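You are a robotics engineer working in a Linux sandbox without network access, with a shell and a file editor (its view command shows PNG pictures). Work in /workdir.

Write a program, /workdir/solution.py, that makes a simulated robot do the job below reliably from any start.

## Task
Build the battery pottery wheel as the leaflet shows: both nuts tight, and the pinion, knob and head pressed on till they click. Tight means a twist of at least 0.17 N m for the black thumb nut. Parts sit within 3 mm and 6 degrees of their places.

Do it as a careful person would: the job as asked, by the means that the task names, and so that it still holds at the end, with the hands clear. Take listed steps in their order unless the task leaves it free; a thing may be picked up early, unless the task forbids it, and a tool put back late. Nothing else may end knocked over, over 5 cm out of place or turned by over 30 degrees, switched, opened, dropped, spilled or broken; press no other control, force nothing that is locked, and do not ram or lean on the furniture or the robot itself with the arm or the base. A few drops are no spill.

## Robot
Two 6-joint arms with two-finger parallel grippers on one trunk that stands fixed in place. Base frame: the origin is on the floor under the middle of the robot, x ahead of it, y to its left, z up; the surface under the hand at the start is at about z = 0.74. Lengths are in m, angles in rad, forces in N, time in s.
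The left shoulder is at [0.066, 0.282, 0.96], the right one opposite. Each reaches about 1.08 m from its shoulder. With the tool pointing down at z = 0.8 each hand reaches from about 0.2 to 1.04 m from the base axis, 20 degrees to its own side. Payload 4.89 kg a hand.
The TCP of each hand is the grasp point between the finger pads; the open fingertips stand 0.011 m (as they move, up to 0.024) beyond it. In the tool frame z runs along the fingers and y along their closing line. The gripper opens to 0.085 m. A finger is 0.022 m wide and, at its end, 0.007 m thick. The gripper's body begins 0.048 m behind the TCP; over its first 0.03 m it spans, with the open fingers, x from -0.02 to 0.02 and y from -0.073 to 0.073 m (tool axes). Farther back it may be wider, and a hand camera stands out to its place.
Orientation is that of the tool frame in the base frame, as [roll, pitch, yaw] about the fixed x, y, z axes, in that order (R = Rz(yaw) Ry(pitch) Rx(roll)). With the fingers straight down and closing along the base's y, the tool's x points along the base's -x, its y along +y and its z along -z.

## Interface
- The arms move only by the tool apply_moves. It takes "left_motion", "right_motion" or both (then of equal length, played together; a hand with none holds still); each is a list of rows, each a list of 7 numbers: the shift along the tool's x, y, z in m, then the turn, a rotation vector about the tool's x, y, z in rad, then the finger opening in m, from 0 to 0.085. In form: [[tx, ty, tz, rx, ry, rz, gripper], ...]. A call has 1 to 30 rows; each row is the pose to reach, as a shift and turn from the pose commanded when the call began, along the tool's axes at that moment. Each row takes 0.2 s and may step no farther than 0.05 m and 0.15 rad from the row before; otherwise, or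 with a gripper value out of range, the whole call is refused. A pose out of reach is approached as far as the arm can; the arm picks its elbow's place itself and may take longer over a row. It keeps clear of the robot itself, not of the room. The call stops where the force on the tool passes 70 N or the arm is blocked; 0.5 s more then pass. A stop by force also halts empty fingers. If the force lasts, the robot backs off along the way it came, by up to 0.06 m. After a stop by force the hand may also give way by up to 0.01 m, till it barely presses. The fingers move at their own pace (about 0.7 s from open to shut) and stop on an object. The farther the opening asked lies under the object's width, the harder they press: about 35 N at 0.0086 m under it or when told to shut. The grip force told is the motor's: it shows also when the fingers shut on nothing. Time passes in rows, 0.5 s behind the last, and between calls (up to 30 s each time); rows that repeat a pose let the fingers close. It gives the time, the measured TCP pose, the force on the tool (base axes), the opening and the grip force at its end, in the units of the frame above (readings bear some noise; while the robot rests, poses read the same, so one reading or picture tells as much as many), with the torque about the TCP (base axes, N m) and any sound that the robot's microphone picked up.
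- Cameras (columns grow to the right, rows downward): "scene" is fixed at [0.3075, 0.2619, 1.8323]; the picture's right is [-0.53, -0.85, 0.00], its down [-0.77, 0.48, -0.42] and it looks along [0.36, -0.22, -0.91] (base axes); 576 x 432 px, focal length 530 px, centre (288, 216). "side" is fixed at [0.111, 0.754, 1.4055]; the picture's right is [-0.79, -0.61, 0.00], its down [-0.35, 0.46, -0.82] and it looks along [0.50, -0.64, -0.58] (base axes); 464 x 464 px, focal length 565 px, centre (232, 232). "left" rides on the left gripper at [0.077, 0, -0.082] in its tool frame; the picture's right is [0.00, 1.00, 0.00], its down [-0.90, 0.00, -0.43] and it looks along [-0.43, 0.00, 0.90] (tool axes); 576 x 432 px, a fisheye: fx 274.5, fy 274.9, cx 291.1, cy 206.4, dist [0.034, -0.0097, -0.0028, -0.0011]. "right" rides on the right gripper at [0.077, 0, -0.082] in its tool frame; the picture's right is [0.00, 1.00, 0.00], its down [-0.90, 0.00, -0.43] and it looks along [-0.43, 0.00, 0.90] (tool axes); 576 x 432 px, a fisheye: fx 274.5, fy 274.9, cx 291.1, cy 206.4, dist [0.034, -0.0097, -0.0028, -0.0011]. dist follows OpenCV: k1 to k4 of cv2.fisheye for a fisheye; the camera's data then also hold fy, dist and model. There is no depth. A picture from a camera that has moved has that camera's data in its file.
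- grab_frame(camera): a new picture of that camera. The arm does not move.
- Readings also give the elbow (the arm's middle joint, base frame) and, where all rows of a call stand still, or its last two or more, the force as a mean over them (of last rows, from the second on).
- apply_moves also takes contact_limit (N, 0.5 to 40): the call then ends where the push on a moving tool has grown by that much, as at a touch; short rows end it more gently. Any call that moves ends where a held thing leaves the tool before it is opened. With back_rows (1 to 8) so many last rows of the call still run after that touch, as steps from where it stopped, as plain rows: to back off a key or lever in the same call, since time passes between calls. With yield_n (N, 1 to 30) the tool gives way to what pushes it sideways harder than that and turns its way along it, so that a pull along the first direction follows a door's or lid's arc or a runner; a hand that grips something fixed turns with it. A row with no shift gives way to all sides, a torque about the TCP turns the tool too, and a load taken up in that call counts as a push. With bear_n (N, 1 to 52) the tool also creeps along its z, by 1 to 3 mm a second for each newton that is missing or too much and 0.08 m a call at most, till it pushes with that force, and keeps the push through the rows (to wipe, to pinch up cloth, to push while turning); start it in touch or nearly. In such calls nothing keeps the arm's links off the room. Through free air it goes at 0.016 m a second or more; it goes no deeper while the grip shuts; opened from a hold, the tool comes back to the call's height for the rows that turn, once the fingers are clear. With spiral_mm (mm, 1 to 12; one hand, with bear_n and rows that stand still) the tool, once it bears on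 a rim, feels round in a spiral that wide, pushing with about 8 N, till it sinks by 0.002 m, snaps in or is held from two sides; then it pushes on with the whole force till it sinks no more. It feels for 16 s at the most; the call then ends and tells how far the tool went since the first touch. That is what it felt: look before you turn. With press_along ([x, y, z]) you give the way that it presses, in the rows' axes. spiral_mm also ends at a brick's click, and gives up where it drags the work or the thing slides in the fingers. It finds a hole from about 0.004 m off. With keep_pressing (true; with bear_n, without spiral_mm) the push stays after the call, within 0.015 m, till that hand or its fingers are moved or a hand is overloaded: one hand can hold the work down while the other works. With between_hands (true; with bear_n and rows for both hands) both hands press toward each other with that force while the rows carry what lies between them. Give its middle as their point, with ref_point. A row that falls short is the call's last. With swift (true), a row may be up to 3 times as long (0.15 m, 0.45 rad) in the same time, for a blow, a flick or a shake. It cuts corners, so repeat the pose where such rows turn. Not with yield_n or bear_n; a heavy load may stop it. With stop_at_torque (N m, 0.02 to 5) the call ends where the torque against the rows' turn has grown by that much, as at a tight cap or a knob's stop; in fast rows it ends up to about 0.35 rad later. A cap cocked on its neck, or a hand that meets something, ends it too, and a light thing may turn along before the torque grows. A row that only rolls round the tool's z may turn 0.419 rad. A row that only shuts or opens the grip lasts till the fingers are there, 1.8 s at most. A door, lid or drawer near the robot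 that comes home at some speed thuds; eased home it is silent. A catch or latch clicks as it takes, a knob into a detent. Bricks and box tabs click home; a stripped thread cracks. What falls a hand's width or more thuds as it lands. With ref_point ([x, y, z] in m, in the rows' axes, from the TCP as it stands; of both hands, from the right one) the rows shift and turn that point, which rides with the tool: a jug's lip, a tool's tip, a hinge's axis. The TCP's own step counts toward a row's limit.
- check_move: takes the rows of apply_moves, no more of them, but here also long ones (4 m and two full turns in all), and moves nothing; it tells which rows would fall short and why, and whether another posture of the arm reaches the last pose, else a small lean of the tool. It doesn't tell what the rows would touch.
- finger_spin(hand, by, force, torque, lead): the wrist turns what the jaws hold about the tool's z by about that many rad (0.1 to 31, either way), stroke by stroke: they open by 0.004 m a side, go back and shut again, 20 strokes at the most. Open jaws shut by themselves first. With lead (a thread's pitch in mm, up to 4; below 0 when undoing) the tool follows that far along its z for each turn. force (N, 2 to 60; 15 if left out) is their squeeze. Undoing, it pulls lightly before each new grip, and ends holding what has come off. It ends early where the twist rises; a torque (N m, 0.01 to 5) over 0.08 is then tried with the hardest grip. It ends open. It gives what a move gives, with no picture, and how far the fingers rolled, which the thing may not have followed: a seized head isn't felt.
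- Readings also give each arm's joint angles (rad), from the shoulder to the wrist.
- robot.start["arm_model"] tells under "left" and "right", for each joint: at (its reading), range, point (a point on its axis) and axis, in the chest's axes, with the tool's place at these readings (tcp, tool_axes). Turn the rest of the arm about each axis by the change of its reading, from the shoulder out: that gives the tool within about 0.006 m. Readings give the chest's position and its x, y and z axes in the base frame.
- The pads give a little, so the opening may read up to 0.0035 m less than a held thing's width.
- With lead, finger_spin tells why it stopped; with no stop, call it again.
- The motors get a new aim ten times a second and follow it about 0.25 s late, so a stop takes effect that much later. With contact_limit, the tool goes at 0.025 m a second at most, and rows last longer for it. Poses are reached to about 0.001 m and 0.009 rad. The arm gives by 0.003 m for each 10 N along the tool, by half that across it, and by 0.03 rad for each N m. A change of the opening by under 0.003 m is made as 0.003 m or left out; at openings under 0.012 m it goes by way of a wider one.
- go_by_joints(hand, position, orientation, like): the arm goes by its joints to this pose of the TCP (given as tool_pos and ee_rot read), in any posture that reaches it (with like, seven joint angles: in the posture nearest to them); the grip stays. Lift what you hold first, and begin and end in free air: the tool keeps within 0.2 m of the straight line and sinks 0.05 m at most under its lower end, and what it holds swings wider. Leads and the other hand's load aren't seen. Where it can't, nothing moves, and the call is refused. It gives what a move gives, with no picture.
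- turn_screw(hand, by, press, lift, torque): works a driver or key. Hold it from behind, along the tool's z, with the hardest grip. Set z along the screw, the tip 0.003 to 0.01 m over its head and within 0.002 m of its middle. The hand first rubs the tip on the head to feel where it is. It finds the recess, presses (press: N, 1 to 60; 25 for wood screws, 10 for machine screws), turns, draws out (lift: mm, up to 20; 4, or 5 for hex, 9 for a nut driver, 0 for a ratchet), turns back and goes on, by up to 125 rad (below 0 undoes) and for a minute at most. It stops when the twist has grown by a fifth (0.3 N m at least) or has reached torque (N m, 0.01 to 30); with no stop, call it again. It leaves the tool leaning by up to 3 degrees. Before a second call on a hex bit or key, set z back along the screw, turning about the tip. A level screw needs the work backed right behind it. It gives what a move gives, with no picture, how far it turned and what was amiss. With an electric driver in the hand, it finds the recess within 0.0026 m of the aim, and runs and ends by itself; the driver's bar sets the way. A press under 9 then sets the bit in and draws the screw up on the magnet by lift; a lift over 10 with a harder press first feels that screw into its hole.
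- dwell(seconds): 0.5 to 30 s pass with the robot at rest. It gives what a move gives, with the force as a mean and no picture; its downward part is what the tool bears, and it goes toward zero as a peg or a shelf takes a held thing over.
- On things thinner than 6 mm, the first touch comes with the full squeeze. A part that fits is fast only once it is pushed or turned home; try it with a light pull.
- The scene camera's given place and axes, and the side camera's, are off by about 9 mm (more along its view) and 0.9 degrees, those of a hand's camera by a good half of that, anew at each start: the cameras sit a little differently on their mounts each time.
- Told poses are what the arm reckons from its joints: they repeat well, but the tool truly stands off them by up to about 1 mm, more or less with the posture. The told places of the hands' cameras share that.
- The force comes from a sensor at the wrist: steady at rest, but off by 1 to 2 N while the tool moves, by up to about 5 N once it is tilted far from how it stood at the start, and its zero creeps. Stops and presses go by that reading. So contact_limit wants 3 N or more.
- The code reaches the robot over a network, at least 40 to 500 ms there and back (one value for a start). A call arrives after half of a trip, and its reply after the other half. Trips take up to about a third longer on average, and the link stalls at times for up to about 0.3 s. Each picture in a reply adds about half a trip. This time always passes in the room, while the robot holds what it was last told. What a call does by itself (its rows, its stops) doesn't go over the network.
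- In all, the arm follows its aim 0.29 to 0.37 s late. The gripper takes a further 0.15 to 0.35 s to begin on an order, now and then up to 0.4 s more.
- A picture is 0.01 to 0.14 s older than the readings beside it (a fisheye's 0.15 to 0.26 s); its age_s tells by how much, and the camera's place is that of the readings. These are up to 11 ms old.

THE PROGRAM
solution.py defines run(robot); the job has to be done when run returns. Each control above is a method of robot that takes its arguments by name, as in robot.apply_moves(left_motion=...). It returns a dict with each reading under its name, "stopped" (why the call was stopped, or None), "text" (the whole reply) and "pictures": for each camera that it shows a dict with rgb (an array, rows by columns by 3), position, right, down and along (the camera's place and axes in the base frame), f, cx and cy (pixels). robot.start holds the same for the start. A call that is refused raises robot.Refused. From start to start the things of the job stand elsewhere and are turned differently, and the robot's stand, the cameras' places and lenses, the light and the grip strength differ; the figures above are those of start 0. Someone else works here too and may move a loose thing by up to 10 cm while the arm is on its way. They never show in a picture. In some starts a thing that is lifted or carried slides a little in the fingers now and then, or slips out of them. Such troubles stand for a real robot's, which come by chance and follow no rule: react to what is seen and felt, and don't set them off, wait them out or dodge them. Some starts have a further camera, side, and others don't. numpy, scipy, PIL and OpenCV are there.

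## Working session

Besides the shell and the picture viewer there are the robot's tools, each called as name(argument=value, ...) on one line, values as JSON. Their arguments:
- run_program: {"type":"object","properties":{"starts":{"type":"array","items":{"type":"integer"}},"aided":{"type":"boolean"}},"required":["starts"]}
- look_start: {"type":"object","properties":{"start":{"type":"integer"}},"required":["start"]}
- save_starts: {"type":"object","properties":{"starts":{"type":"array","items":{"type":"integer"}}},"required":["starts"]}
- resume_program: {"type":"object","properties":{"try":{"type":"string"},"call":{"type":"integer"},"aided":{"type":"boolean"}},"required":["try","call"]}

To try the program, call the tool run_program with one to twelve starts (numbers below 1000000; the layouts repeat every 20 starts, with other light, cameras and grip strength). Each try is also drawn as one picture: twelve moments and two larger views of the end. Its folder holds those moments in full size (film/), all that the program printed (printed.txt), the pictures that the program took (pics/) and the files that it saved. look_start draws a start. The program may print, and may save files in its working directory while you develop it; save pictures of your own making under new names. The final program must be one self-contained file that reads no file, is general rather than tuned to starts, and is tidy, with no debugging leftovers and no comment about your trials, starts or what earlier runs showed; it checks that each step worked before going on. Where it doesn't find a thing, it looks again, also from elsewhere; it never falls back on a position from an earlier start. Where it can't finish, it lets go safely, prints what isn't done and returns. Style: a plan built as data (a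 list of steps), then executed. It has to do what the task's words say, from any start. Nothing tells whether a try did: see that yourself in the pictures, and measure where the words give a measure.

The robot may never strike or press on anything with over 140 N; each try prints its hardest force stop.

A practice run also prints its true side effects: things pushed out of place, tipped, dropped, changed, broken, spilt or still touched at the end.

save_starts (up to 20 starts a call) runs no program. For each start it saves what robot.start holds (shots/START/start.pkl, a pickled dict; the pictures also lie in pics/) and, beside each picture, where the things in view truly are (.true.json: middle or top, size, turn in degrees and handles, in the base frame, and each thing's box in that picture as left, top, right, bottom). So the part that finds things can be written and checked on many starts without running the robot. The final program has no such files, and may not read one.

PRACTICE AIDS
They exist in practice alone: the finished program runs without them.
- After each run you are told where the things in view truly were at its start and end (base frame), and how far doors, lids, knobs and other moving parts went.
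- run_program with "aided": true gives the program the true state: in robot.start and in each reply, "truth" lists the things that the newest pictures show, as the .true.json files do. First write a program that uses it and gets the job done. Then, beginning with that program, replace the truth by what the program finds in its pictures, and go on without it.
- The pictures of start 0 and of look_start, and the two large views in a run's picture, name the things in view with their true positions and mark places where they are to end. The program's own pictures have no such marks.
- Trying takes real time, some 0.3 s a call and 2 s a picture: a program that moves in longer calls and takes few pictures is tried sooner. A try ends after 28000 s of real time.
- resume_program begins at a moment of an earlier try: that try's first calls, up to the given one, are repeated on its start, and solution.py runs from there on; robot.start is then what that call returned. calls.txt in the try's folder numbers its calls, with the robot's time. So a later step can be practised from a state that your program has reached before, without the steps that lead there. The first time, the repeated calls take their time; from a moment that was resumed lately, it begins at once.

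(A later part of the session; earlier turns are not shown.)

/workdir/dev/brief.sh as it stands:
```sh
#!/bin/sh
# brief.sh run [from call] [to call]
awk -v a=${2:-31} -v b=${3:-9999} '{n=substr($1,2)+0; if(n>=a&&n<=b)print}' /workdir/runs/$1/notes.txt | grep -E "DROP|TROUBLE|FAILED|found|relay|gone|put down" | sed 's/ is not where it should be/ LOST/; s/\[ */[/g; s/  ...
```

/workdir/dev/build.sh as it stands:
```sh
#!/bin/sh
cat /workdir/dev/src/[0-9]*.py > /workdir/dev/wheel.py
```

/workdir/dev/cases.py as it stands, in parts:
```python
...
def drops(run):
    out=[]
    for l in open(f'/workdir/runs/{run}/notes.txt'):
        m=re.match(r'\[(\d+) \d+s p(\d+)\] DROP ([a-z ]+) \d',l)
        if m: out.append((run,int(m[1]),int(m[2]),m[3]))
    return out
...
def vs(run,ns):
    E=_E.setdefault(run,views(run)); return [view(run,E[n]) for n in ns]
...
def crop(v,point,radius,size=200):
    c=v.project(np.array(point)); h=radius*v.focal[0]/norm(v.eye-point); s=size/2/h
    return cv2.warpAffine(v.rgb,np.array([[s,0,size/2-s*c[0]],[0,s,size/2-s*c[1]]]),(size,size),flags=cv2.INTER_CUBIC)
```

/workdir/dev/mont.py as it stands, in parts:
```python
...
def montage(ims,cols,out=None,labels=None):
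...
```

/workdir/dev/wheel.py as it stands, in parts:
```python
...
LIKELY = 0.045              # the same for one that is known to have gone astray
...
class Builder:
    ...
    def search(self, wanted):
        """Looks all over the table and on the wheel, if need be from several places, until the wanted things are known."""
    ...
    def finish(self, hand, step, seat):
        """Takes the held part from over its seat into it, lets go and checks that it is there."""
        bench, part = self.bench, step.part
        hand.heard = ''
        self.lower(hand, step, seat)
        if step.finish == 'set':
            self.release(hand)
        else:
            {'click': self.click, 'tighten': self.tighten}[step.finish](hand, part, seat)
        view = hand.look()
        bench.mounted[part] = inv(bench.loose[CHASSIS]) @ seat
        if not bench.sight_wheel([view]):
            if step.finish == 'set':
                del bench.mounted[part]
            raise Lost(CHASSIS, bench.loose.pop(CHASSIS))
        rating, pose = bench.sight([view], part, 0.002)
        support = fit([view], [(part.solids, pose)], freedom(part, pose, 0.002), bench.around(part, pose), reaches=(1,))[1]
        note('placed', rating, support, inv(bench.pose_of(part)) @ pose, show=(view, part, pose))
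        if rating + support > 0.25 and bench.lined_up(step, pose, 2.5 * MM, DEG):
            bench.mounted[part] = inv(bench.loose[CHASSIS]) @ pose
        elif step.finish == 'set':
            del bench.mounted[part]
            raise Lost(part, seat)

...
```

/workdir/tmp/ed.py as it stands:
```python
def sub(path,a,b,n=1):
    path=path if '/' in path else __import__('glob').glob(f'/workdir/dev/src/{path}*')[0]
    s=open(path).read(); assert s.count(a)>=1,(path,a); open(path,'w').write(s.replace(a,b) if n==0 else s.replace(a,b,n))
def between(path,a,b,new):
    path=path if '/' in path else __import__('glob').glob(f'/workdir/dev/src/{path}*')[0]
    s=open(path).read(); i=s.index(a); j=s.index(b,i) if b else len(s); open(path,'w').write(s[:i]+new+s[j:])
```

View /workdir/tmp/a.png

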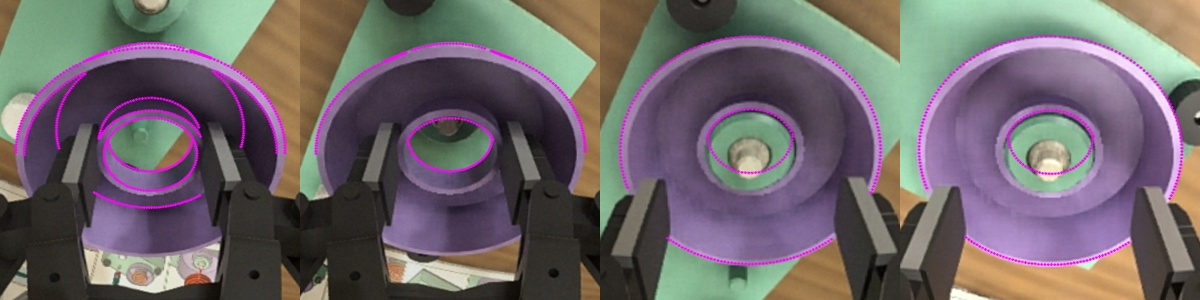

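```bash
cd /workdir; python - <<'E'
import sys; sys.path.insert(0,'tmp')
from ed import *
sub('70',"if rating + support > 0.25 and bench","if (rating > LIKELY / 2 or support > 0.25) and bench")
E
sh dev/build.sh; cat > solution.py <<'E'
import sys; sys.path.insert(0,'/workdir/dev')
import harness, exp
def run(robot): harness.run(robot, exp.drops(5, 0.75))
E
```

```text
(no output)
```

run_program(starts=[41,43,52,55], aided=true)

```text
start 41: the program ran to its end; ended at 4663 s after 1102 calls; force stops 0; side effects: none; picture: runs/018_start41/film.png
truly, at the start (base frame, m): wheel chassis middle [0.74, 0.15, 0.776], turned -90.0 degrees; battery pack middle [0.614, 0.419, 0.749], turned -106.0 degrees; blue speed control middle [0.763, 0.336, 0.77], turned 162.0 degrees; motor middle [0.678, 0.345, 0.758], turned -60.0 degrees; black spacer sleeve middle [0.674, 0.007, 0.754], turned -136.0 degrees; brass thrust bearing middle [0.612, 0.161, 0.744], turned -2.0 degrees; yellow idler gear middle [0.655, -0.076, 0.748], turned -29.0 degrees; spindle gear middle [0.78, -0.313, 0.763], turned 21.0 degrees; green wheel cover middle [0.967, 0.499, 0.775], turned -176.0 degrees; purple slip pan middle [0.947, -0.186, 0.753], turned -9.0 degrees; teal guide post middle [0.572, 0.3, 0.771], turned 89.0 degrees; teal guide arm middle [0.852, -0.091, 0.747], turned -112.0 degrees; red pinion middle [0.899, 0.129, 0.748], turned 91.0 degrees; black thumb nut middle [0.728, -0.063, 0.746], turned -162.0 degrees; black thumb nut middle [0.627, 0.04, 0.746], turned -53.0 degrees; white speed knob middle [0.748, 0.282, 0.748], turned -84.0 degrees
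truly, at the end (base frame, m): wheel chassis middle [0.74, 0.154, 0.776], turned -90.0 degrees; battery pack middle [0.705, 0.144, 0.765], turned -90.0 degrees; blue speed control middle [0.71, 0.092, 0.786], turned 90.0 degrees; motor middle [0.764, 0.127, 0.774], turned -17.0 degrees; black spacer sleeve middle [0.757, 0.153, 0.77], turned 179.0 degrees; brass thrust bearing middle [0.741, 0.189, 0.779], turned 86.0 degrees; yellow idler gear middle [0.757, 0.152, 0.792], turned -66.0 degrees; spindle gear middle [0.741, 0.189, 0.807], turned -101.0 degrees; green wheel cover middle [0.741, 0.154, 0.786], turned -90.0 degrees; purple slip pan middle [0.741, 0.188, 0.818], turned 22.0 degrees; teal guide post middle [0.775, 0.117, 0.836], turned 28.0 degrees; teal guide arm middle [0.675, -0.023, 0.747], turned -100.0 degrees; red pinion middle [0.764, 0.127, 0.792], turned -2.0 degrees; black thumb nut middle [0.696, 0.234, 0.811], turned -112.0 degrees; black thumb nut middle [0.605, -0.001, 0.746], turned 96.0 degrees; white speed knob middle [0.71, 0.092, 0.816], turned -8.0 degrees
FAILED thumb nut the thumb nut could not be put in 797
FAILED guide arm the guide arm could not be put in 1097
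sim 4662.7 real 7041 cpu 1381 pics 344

start 43: the program ran to its end; ended at 3757 s after 927 calls; force stops 0; side effects: none; picture: runs/018_start43/film.png
truly, at the start (base frame, m): wheel chassis middle [0.725, 0.042, 0.776], turned -93.0 degrees; battery pack middle [0.678, 0.383, 0.749], turned -9.0 degrees; blue speed control middle [0.608, 0.236, 0.77], turned 95.0 degrees; motor middle [0.763, 0.197, 0.758], turned 106.0 degrees; black spacer sleeve middle [0.655, 0.193, 0.754], turned -89.0 degrees; brass thrust bearing middle [0.874, 0.099, 0.744], turned 80.0 degrees; yellow idler gear middle [0.535, -0.045, 0.748], turned 92.0 degrees; spindle gear middle [0.688, -0.255, 0.763], turned -123.0 degrees; green wheel cover middle [0.855, 0.409, 0.775], turned 43.0 degrees; purple slip pan middle [0.802, -0.271, 0.753], turned 86.0 degrees; teal guide post middle [0.562, -0.346, 0.771], turned 97.0 degrees; teal guide arm middle [0.56, -0.131, 0.747], turned -8.0 degrees; red pinion middle [0.552, 0.311, 0.748], turned -135.0 degrees; black thumb nut middle [0.623, -0.246, 0.746], turned -5.0 degrees; black thumb nut middle [0.618, -0.071, 0.746], turned 149.0 degrees; white speed knob middle [0.522, 0.072, 0.748], turned 152.0 degrees
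truly, at the end (base frame, m): wheel chassis middle [0.721, 0.045, 0.776], turned -96.0 degrees; battery pack middle [0.685, 0.038, 0.765], turned -95.0 degrees; blue speed control middle [0.686, -0.014, 0.786], turned 84.0 degrees; motor middle [0.742, 0.015, 0.774], turned -92.0 degrees; black spacer sleeve middle [0.739, 0.041, 0.77], turned -139.0 degrees; brass thrust bearing middle [0.725, 0.079, 0.779], turned 91.0 degrees; yellow idler gear middle [0.739, 0.041, 0.792], turned 55.0 degrees; spindle gear middle [0.725, 0.079, 0.807], turned -100.0 degrees; green wheel cover middle [0.722, 0.045, 0.786], turned -95.0 degrees; purple slip pan middle [0.725, 0.08, 0.818], turned 111.0 degrees; teal guide post middle [0.752, 0.007, 0.836], turned -177.0 degrees; teal guide arm middle [0.744, 0.03, 0.856], turned 110.0 degrees; red pinion middle [0.742, 0.015, 0.792], turned 37.0 degrees; black thumb nut middle [0.758, -0.039, 0.811], turned -94.0 degrees; black thumb nut middle [0.581, 0.024, 0.746], turned -76.0 degrees; white speed knob middle [0.686, -0.014, 0.816], turned 161.0 degrees
FAILED thumb nut the thumb nut could not be put in 755
sim 3757.2 real 5578 cpu 897 pics 279

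start 52: the program ran to its end; ended at 3776 s after 897 calls; force stops 0; side effects: none; picture: runs/018_start52/film.png
truly, at the start (base frame, m): wheel chassis middle [0.747, 0.117, 0.776], turned -92.0 degrees; battery pack middle [0.723, 0.31, 0.749], turned 173.0 degrees; blue speed control middle [0.664, 0.369, 0.77], turned -95.0 degrees; motor middle [0.57, 0.043, 0.758], turned 62.0 degrees; black spacer sleeve middle [0.874, 0.053, 0.754], turned 141.0 degrees; brass thrust bearing middle [0.634, 0.208, 0.744], turned 1.0 degrees; yellow idler gear middle [0.576, 0.11, 0.748], turned -11.0 degrees; spindle gear middle [0.701, -0.066, 0.763], turned 35.0 degrees; green wheel cover middle [0.841, 0.469, 0.775], turned -137.0 degrees; purple slip pan middle [0.851, -0.22, 0.753], turned 127.0 degrees; teal guide post middle [0.61, -0.321, 0.771], turned 9.0 degrees; teal guide arm middle [0.685, -0.181, 0.747], turned -104.0 degrees; red pinion middle [0.593, 0.278, 0.748], turned 107.0 degrees; black thumb nut middle [0.572, 0.217, 0.746], turned 161.0 degrees; black thumb nut middle [0.664, -0.276, 0.746], turned -63.0 degrees; white speed knob middle [0.852, 0.128, 0.748], turned -30.0 degrees
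truly, at the end (base frame, m): wheel chassis middle [0.747, 0.117, 0.776], turned -93.0 degrees; battery pack middle [0.71, 0.109, 0.765], turned -93.0 degrees; blue speed control middle [0.713, 0.057, 0.786], turned -93.0 degrees; motor middle [0.769, 0.088, 0.774], turned -16.0 degrees; black spacer sleeve middle [0.764, 0.115, 0.77], turned 74.0 degrees; brass thrust bearing middle [0.749, 0.152, 0.779], turned -68.0 degrees; yellow idler gear middle [0.764, 0.114, 0.792], turned -79.0 degrees; spindle gear middle [0.749, 0.152, 0.807], turned -21.0 degrees; green wheel cover middle [0.747, 0.117, 0.786], turned -93.0 degrees; purple slip pan middle [0.749, 0.152, 0.818], turned 164.0 degrees; teal guide post middle [0.779, 0.08, 0.836], turned 140.0 degrees; teal guide arm middle [0.77, 0.101, 0.857], turned 113.0 degrees; red pinion middle [0.769, 0.088, 0.792], turned -67.0 degrees; black thumb nut middle [0.706, 0.2, 0.811], turned 130.0 degrees; black thumb nut middle [0.788, 0.035, 0.811], turned -62.0 degrees; white speed knob middle [0.713, 0.057, 0.816], turned -63.0 degrees
FAILED thumb nut the thumb nut could not be put in 668
sim 3776.3 real 5951 cpu 986 pics 270

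start 55: the program ran to its end; ended at 2746 s after 937 calls; force stops 0; side effects: pw nut0 on the floor; picture: runs/018_start55/film.png
truly, at the start (base frame, m): wheel chassis middle [0.796, 0.046, 0.776], turned -86.0 degrees; battery pack middle [0.647, -0.124, 0.749], turned 160.0 degrees; blue speed control middle [0.812, 0.202, 0.77], turned -139.0 degrees; motor middle [0.636, 0.143, 0.758], turned -128.0 degrees; black spacer sleeve middle [0.65, -0.236, 0.754], turned -139.0 degrees; brass thrust bearing middle [0.856, -0.117, 0.744], turned 135.0 degrees; yellow idler gear middle [0.607, 0.047, 0.748], turned 19.0 degrees; spindle gear middle [0.746, -0.379, 0.763], turned -28.0 degrees; green wheel cover middle [0.891, 0.415, 0.775], turned -75.0 degrees; purple slip pan middle [0.947, -0.28, 0.753], turned -84.0 degrees; teal guide post middle [0.824, -0.391, 0.771], turned -48.0 degrees; teal guide arm middle [0.81, -0.262, 0.747], turned 132.0 degrees; red pinion middle [0.7, 0.021, 0.748], turned -69.0 degrees; black thumb nut middle [0.671, -0.061, 0.746], turned 69.0 degrees; black thumb nut middle [0.853, -0.191, 0.746], turned 153.0 degrees; white speed knob middle [0.627, 0.27, 0.748], turned -140.0 degrees
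truly, at the end (base frame, m): wheel chassis middle [0.796, 0.046, 0.776], turned -87.0 degrees; battery pack middle [0.761, 0.034, 0.765], turned -87.0 degrees; blue speed control middle [0.769, -0.018, 0.786], turned -87.0 degrees; motor middle [0.821, 0.02, 0.774], turned 101.0 degrees; black spacer sleeve middle [0.813, 0.045, 0.77], turned -53.0 degrees; brass thrust bearing middle [0.794, 0.081, 0.779], turned 168.0 degrees; yellow idler gear middle [0.813, 0.045, 0.792], turned -27.0 degrees; spindle gear middle [0.794, 0.081, 0.807], turned -170.0 degrees; green wheel cover middle [0.796, 0.045, 0.786], turned -87.0 degrees; purple slip pan middle [0.795, 0.08, 0.818], turned -44.0 degrees; teal guide post middle [0.832, 0.012, 0.836], turned 4.0 degrees; teal guide arm middle [0.821, 0.033, 0.856], turned 118.0 degrees; red pinion middle [0.821, 0.02, 0.792], turned 91.0 degrees; black thumb nut middle [-0.107, 1.712, 0.013], turned 114.0 degrees; black thumb nut middle [0.845, -0.032, 0.811], turned 83.0 degrees; white speed knob middle [0.769, -0.018, 0.816], turned -144.0 degrees
FAILED thumb nut the thumb nut was not found 699
sim 2745.8 real 4168 cpu 1211 pics 298
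```

```bash
cd /workdir; grep -c DROP runs/018_*/notes.txt; grep -n -E "DROP thumb|FAILED" runs/018_*/notes.txt | sed 's/runs.018_start//; s/notes.txt//; s/\[ */[/g; s/  */ /g; s/\. / /g' | cut -c1-150; sh dev/brief.sh 018_start43 520 760 130 | sed -n '/DROP thumb/,$p' | head -24
```

```text
runs/018_start41/notes.txt:11
runs/018_start43/notes.txt:10
runs/018_start52/notes.txt:10
runs/018_start55/notes.txt:13
41/:286:[570 1818s p184] DROP thumb nut 1.00 15.00 [775.3 74 840.9] in chassis [76.6 33.8 100.9]
41/:397:[797 3442s p246] FAILED thumb nut the thumb nut could not be put in
41/:401:[803 3455s p248] DROP thumb nut 1.00 0 [668.7 244.4 840 ] in chassis [-90.3 -73.5 100 ]
41/:571:[1097 4651s p344] FAILED guide arm the guide arm could not be put in
43/:256:[491 1364s p159] DROP thumb nut 0.82 0 [727.5 -84.7 840 ] in chassis [126.4 9 100 ]
43/:284:[542 1647s p174] DROP thumb nut 0.74 15.00 [696.5 68.3 841 ] in chassis [-24.9 -29.2 101 ]
43/:392:[755 3278s p230] FAILED thumb nut the thumb nut could not be put in
52/:248:[436 1278s p139] DROP thumb nut 0.94 0 [689.6 221.4 840 ] in chassis [-103.2 -61.2 100 ]
52/:370:[668 3078s p203] FAILED thumb nut the thumb nut could not be put in
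55/:289:[586 1596s p183] DROP thumb nut 0.52 0 [838.9 -95 840 ] in chassis [143 35.4 100 ]
55/:313:[627 1843s p196] DROP thumb nut 1.00 35.00 [724 93.8 844.5] in chassis [-52.6 -68.5 104.5]
55/:325:[699 2018s p226] FAILED thumb nut the thumb nut was not found
[542 1647s p174] DROP thumb nut 0.74 15.00 [696.5 68.3 841 ] in chassis [-24.9 -29.2 101 ]
[544 1650s p174] TROUBLE the thumb nut LOST
[561 1697s p180] found thumb nut 0.49 [669.8 79 804.9 -8 -7.7 -0.5] lean 0.64 | err [-0.2 0 0.4] tilt 180
[561 1697s p180] relay thumb nut right 0.025 0.012 0.64 0 [605 -0 767.1]
[569 1746s p182] put down [606.4 -0 740.4] 0.25
[589 1968s p186] TROUBLE the thumb nut LOST
[605 2008s p192] found thumb nut 0.41 [685.3 122.3 804.3 -13.9 -21.1 -1.2] lean 1.45 | err [0.1 0.4 -0.2] tilt 180
[605 2008s p192] relay thumb nut left 0.025 0.012 0 0 [605 -0 767.1]
[614 2043s p194] put down [605.5 -0.8 738.9] 0.34
[635 2393s p198] TROUBLE the thumb nut LOST
[651 2433s p204] found thumb nut 0.36 [685.3 126.4 804.5 -16.8 -16 -1.1] lean 1.33 | err [0.2 0.5 0 ] tilt 180
[651 2433s p204] relay thumb nut left 0.025 0.012 0 0 [580 25 767.1]
[660 2470s p206] put down [580.8 23.7 739.3] 0.33
[681 2807s p210] TROUBLE the thumb nut LOST
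[697 2845s p216] found thumb nut 0.44 [684.7 127.6 804.9 -7 -20.1 -1.2] lean 1.22 | err [-0.4 0.7 0.4] tilt 180
[697 2845s p216] relay thumb nut left 0.025 0.012 0 0 [580 25 767.1]
[706 2882s p218] put down [581.1 23.8 739.8] 0.46
[727 3197s p222] TROUBLE the thumb nut LOST
[743 3239s p228] found thumb nut 0.43 [684.4 129.5 804.4 -29.9 -8.1 1571.9] lean 1.60 | err [0.3 0.5 -0.1] tilt 180
[743 3239s p228] relay thumb nut left 0.025 0.012 8.538e-07 0 [580 25 767.1]
[752 3275s p230] put down [581.1 23.9 739.4] 0.43
[755 3278s p230] FAILED thumb nut the thumb nut could not be put in
```

```bash
cd /workdir; awk -F'[][ ]' '$2>=569 && $2<=636' runs/018_start43/notes.txt | grep -E "down|felt|spun|truth|see" | sed 's/\[ */[/g; s/  */ /g; s/\. / /g' | cut -c1-120; echo; sh dev/brief.sh 018_start52 436 760 120 | grep -v -E "put down" | head -24; awk -F'[][ ]' '$2>=640 && $2<=700' runs/018_start52/notes.txt | grep -E "down|felt|spun|placed|way" | sed 's/\[ */[/g; s/  */ /g; s/\. / /g' | cut -c1-120; python - <<'E'
import sys; sys.path.insert(0,'dev')
from cases import *
ims=[];lab=[]
for run,ns in (('018_start43',(157,175,178,179,180,181,183)),('018_start41',(182,188,189,190,191,193,247))):
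  for v,n in zip(vs(run,ns),ns):
    ts=[t for t in v.truth if 'nut' in t['name']]
    t=min(ts,key=lambda t:norm(t['centre']-v.tool[:3,3]))
    ims.append(crop(v,t['centre'],0.018,180)); lab.append(f"{n} t{t['tilt']}")
montage(ims,7,'tmp/a.png',lab)
E
```

```text
[569 1746s p182] put down [606.4 -0 740.4] 0.25
[575 1760s p183] see thumb nut 0.55 [0.2 0.8 0 0 0 0 ]
[580 1768s p185] truth in hand [-0.8 0.2 -0 ] tilt 180
[582 1770s p186] truth in hand [0.1 0 0.2] tilt 180
[584 1774s p186] down [0.2 -0 0.5 2.5 1.1 -0.7]
[585 1838s p186] spun 18.33 None 0.0372 0.10
[586 1901s p186] spun 15.71 None 0.0372 0.10
[587 1966s p186] spun 12.57 the grip shut on nothing 0 24.80
[607 2021s p193] see thumb nut 0.41 [0.4 -1.1 0 0 0 0 ]
[611 2034s p194] spun -2.62 it has come off its thread and is still held 0.0249 30.40
[614 2043s p194] put down [605.5 -0.8 738.9] 0.34
[619 2049s p195] see thumb nut 0.58 [-1.9 0.6 0 0 0 0 ]
[624 2057s p197] truth in hand [-0.3 0.4 -0.2] tilt 180
[626 2059s p198] truth in hand [0.5 0.3 -0.3] tilt 180
[628 2063s p198] down [-0.5 -0.1 0.5 -1.8 3.8 0.6]
[629 2128s p198] spun 18.33 None 0.0372 0.10
[630 2190s p198] spun 15.71 None 0.0372 0.20
[631 2253s p198] spun 15.71 None 0.0372 0
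[632 2322s p198] spun 15.71 None 0.0372 0.10
[633 2391s p198] spun 12.57 None 0.0364 0.10

[436 1278s p139] DROP thumb nut 0.94 0 [689.6 221.4 840 ] in chassis [-103.2 -61.2 100 ]
[438 1281s p139] TROUBLE the thumb nut LOST
[454 1318s p145] found thumb nut 0.75 [705.6 360.4 740 -0 -0 -0 ] lean 0 | err [0.6 0.4 0.5] tilt 180
[472 1656s p149] TROUBLE the thumb nut LOST
[488 1692s p155] found thumb nut 0.41 [705.7 198.7 805 -2 -17.5 0.1] lean 1.01 | err [-0.4 -0.3 0.5] tilt 180
[488 1692s p155] relay thumb nut left 0.025 0.012 0 0 [605 0 767.1]
[518 2064s p161] TROUBLE the thumb nut LOST
[534 2100s p167] found thumb nut 0.42 [705.6 198.6 804.7 2.1 -12.7 0.3] lean 0.74 | err [-0.5 -0.4 0.2] tilt 180
[534 2100s p167] relay thumb nut left 0.025 0.012 0 0 [605 0 767.1]
[560 2220s p173] TROUBLE the thumb nut LOST
[576 2259s p179] found thumb nut 0.37 [706.1 197.8 804.7 4.9 -7.4 -150 ] lean 0.51 | err [1 0.8 0.2] tilt 180
[576 2259s p179] relay thumb nut left 0.025 0.012 0 0 [605 0 767.1]
[606 2628s p185] TROUBLE the thumb nut LOST
[622 2668s p191] found thumb nut 0.41 [706.6 200.3 804.8 -2.1 -22.2 -0.1] lean 1.28 | err [0.5 0.3 0.3] tilt 180
[622 2668s p191] relay thumb nut left 0.025 0.012 0 0 [605 0 767.1]
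[652 3042s p197] TROUBLE the thumb nut LOST
[668 3078s p203] found thumb nut 0.42 [706.9 200 804.9 2.2 -15.4 0.2] lean 0.89 | err [0.8 0 0.4] tilt 180
[668 3078s p203] FAILED thumb nut the thumb nut could not be put in
[675 3107s p205] DROP slip pan 1.00 15.00 [693.9 116.6 859.4] in chassis [3.6 -53.4 119.4]
[677 3110s p205] TROUBLE the slip pan LOST
[694 3168s p211] found slip pan 0.36 [681.3 133.4 781.4 -1879.4 112.2 2476 ] lean 74.49 | err [0.3 0.4 0 ] tilt 75
[694 3168s p211] relay slip pan left 0.0434 0.012 54.49 20.00 [632.3 -51 769.6]
[727 3258s p220] DROP wheel head 0.28 0 [811.9 -16.2 859 ] in chassis [129.7 71.3 119 ]
[729 3261s p220] TROUBLE the wheel head LOST
[645 2723s p197] down [-0 -0.2 0.7 2.1 -4.8 -0.6]
[646 2788s p197] spun 18.50 None 0.0376 0.10
[647 2851s p197] spun 15.71 None 0.0376 0
[648 2914s p197] spun 15.71 None 0.0376 0
[649 2977s p197] spun 15.53 None 0.0376 0.10
[650 3040s p197] spun 15.71 None 0.0372 0
[668 3078s p203] way slip pan right 6.20 0Traceback (most recent call last):
  File "<stdin>", line 7, in <module>
ValueError: min() iterable argument is empty
```

View /workdir/tmp/a.png

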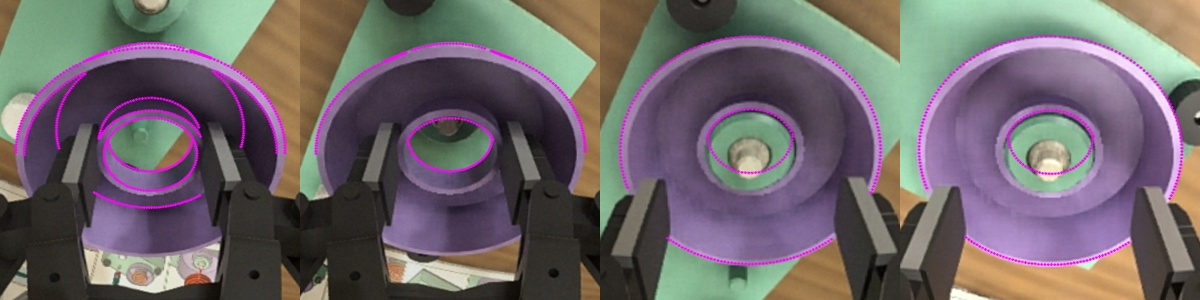

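```bash
cd /workdir; python - <<'E'
import sys; sys.path.insert(0,'dev')
from cases import *
ims=[];lab=[]
for run in ('018_start43','018_start52'):
  ns=[int(re.search(r'p(\d+)\]',l)[1]) for l in open(f'runs/{run}/notes.txt') if 'see thumb' in l]
  ns=ns[:3]+ns[-1:]
  for v,n in zip(vs(run,ns),ns):
    ts=[t for t in v.truth if 'nut' in t['name']]
    t=min(ts,key=lambda t:norm(t['centre']-v.tool[:3,3]))
    ims.append(crop(v,t['centre'],0.018,200)); lab.append(f"{n} t{t['tilt']}")
montage(ims,8,'tmp/a.png',lab)
E
grep -h "found" runs/018_*/notes.txt runs/012_*/notes.txt | grep tilt | sed -E 's/.*found ([a-z ]+) [0-9].*lean ([0-9.e-]+).*tilt ([0-9]+)/\1:\3/' | sort | uniq | tr '\n' ' '
```

```text
battery pack:0 battery pack:180 battery pack:26 battery pack:90 cover:0 cover:5 guide arm:0 guide arm:177 guide arm:28 guide arm:8 guide arm:90 guide post:0 guide post:90 idler gear:0 motor:0 motor:89 motor:90 motor:91 pinion:0 pinion:115 pinion:180 slip pan:0 slip pan:3 slip pan:75 spacer sleeve:180 spacer sleeve:90 speed control:0 speed control:88 speed control:90 speed knob:0 spindle gear:0 spindle gear:118 spindle gear:120 thrust bearing:0 thrust bearing:180 thrust bearing:90 thumb nut:0 thumb nut:180 thumb nut:90 
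```

View /workdir/tmp/a.png

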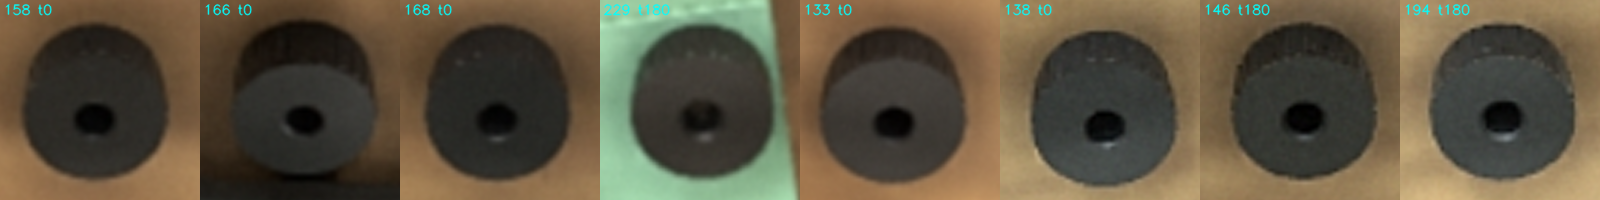

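```bash
cd /workdir; sh dev/brief.sh 018_start41 900 1100 125 | sed -n '/DROP guide arm/,$p' | head -22; for s in 41 43 52 55; do echo "== $s"; awk '/DROP/{if(p)print p, t, r, n-s; p=$5" "$6; t=0; r=0; s=substr($1,2)+0} /TROUBLE/{t++} /relay/{r++} /placed/{if(p){print p,t,r,substr($1,2)-s; p=""}}' runs/018_start$s/notes.txt | tr '\n' ';'; echo; done; grep -h TROUBLE runs/018_*/notes.txt | grep -v "not where" | sed 's/.*TROUBLE//' | sort | uniq -c
```

```text
== 41
speed control 1 1 47;battery pack 2 1 62;motor 1.00 2 1 61;pinion 0.26 1 0 37;thrust bearing 1 1 43;spacer sleeve 1 1 43;spindle gear 2 1 86;cover 0.44 2 2 69;thumb nut 6 5 -570;thumb nut 1 0 35;guide arm 1 0 34;
== 43
battery pack 3 1 79;motor 1.00 2 1 78;pinion 1.00 3 2 89;thrust bearing 2 1 60;idler gear 1 0 33;thumb nut 1 1 45;thumb nut 5 5 229;wheel head 1 1 49;guide post 1 1 48;guide arm 1 0 36;
== 52
speed control 1 0 33;battery pack 1 0 35;pinion 1.00 3 2 92;thrust bearing 1 1 43;spindle gear 2 1 60;thumb nut 6 4 -436;slip pan 1 1 45;wheel head 1 0 38;guide post 1 1 44;guide arm 2 2 73;
== 55
speed control 3 2 87;motor 1.00 2 1 63;pinion 1.00 4 3 116;thrust bearing 1 1 44;spacer sleeve 1 1 46;spindle gear 2 1 63;speed knob 1 0 34;thumb nut 1 0 35;thumb nut 1 0 -627;slip pan 1 0 41;wheel head 2 1 68;guide post 1 1 54;guide arm 1 1 46;
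```

```bash
cd /workdir; wc -l dev/src/*
```

```text
  257 dev/src/10_geometry.py
  165 dev/src/20_parts.py
  189 dev/src/30_vision.py
  265 dev/src/40_finding.py
  196 dev/src/50_hand.py
  152 dev/src/60_planning.py
  157 dev/src/65_bench.py
  466 dev/src/70_builder.py
 1847 total
```

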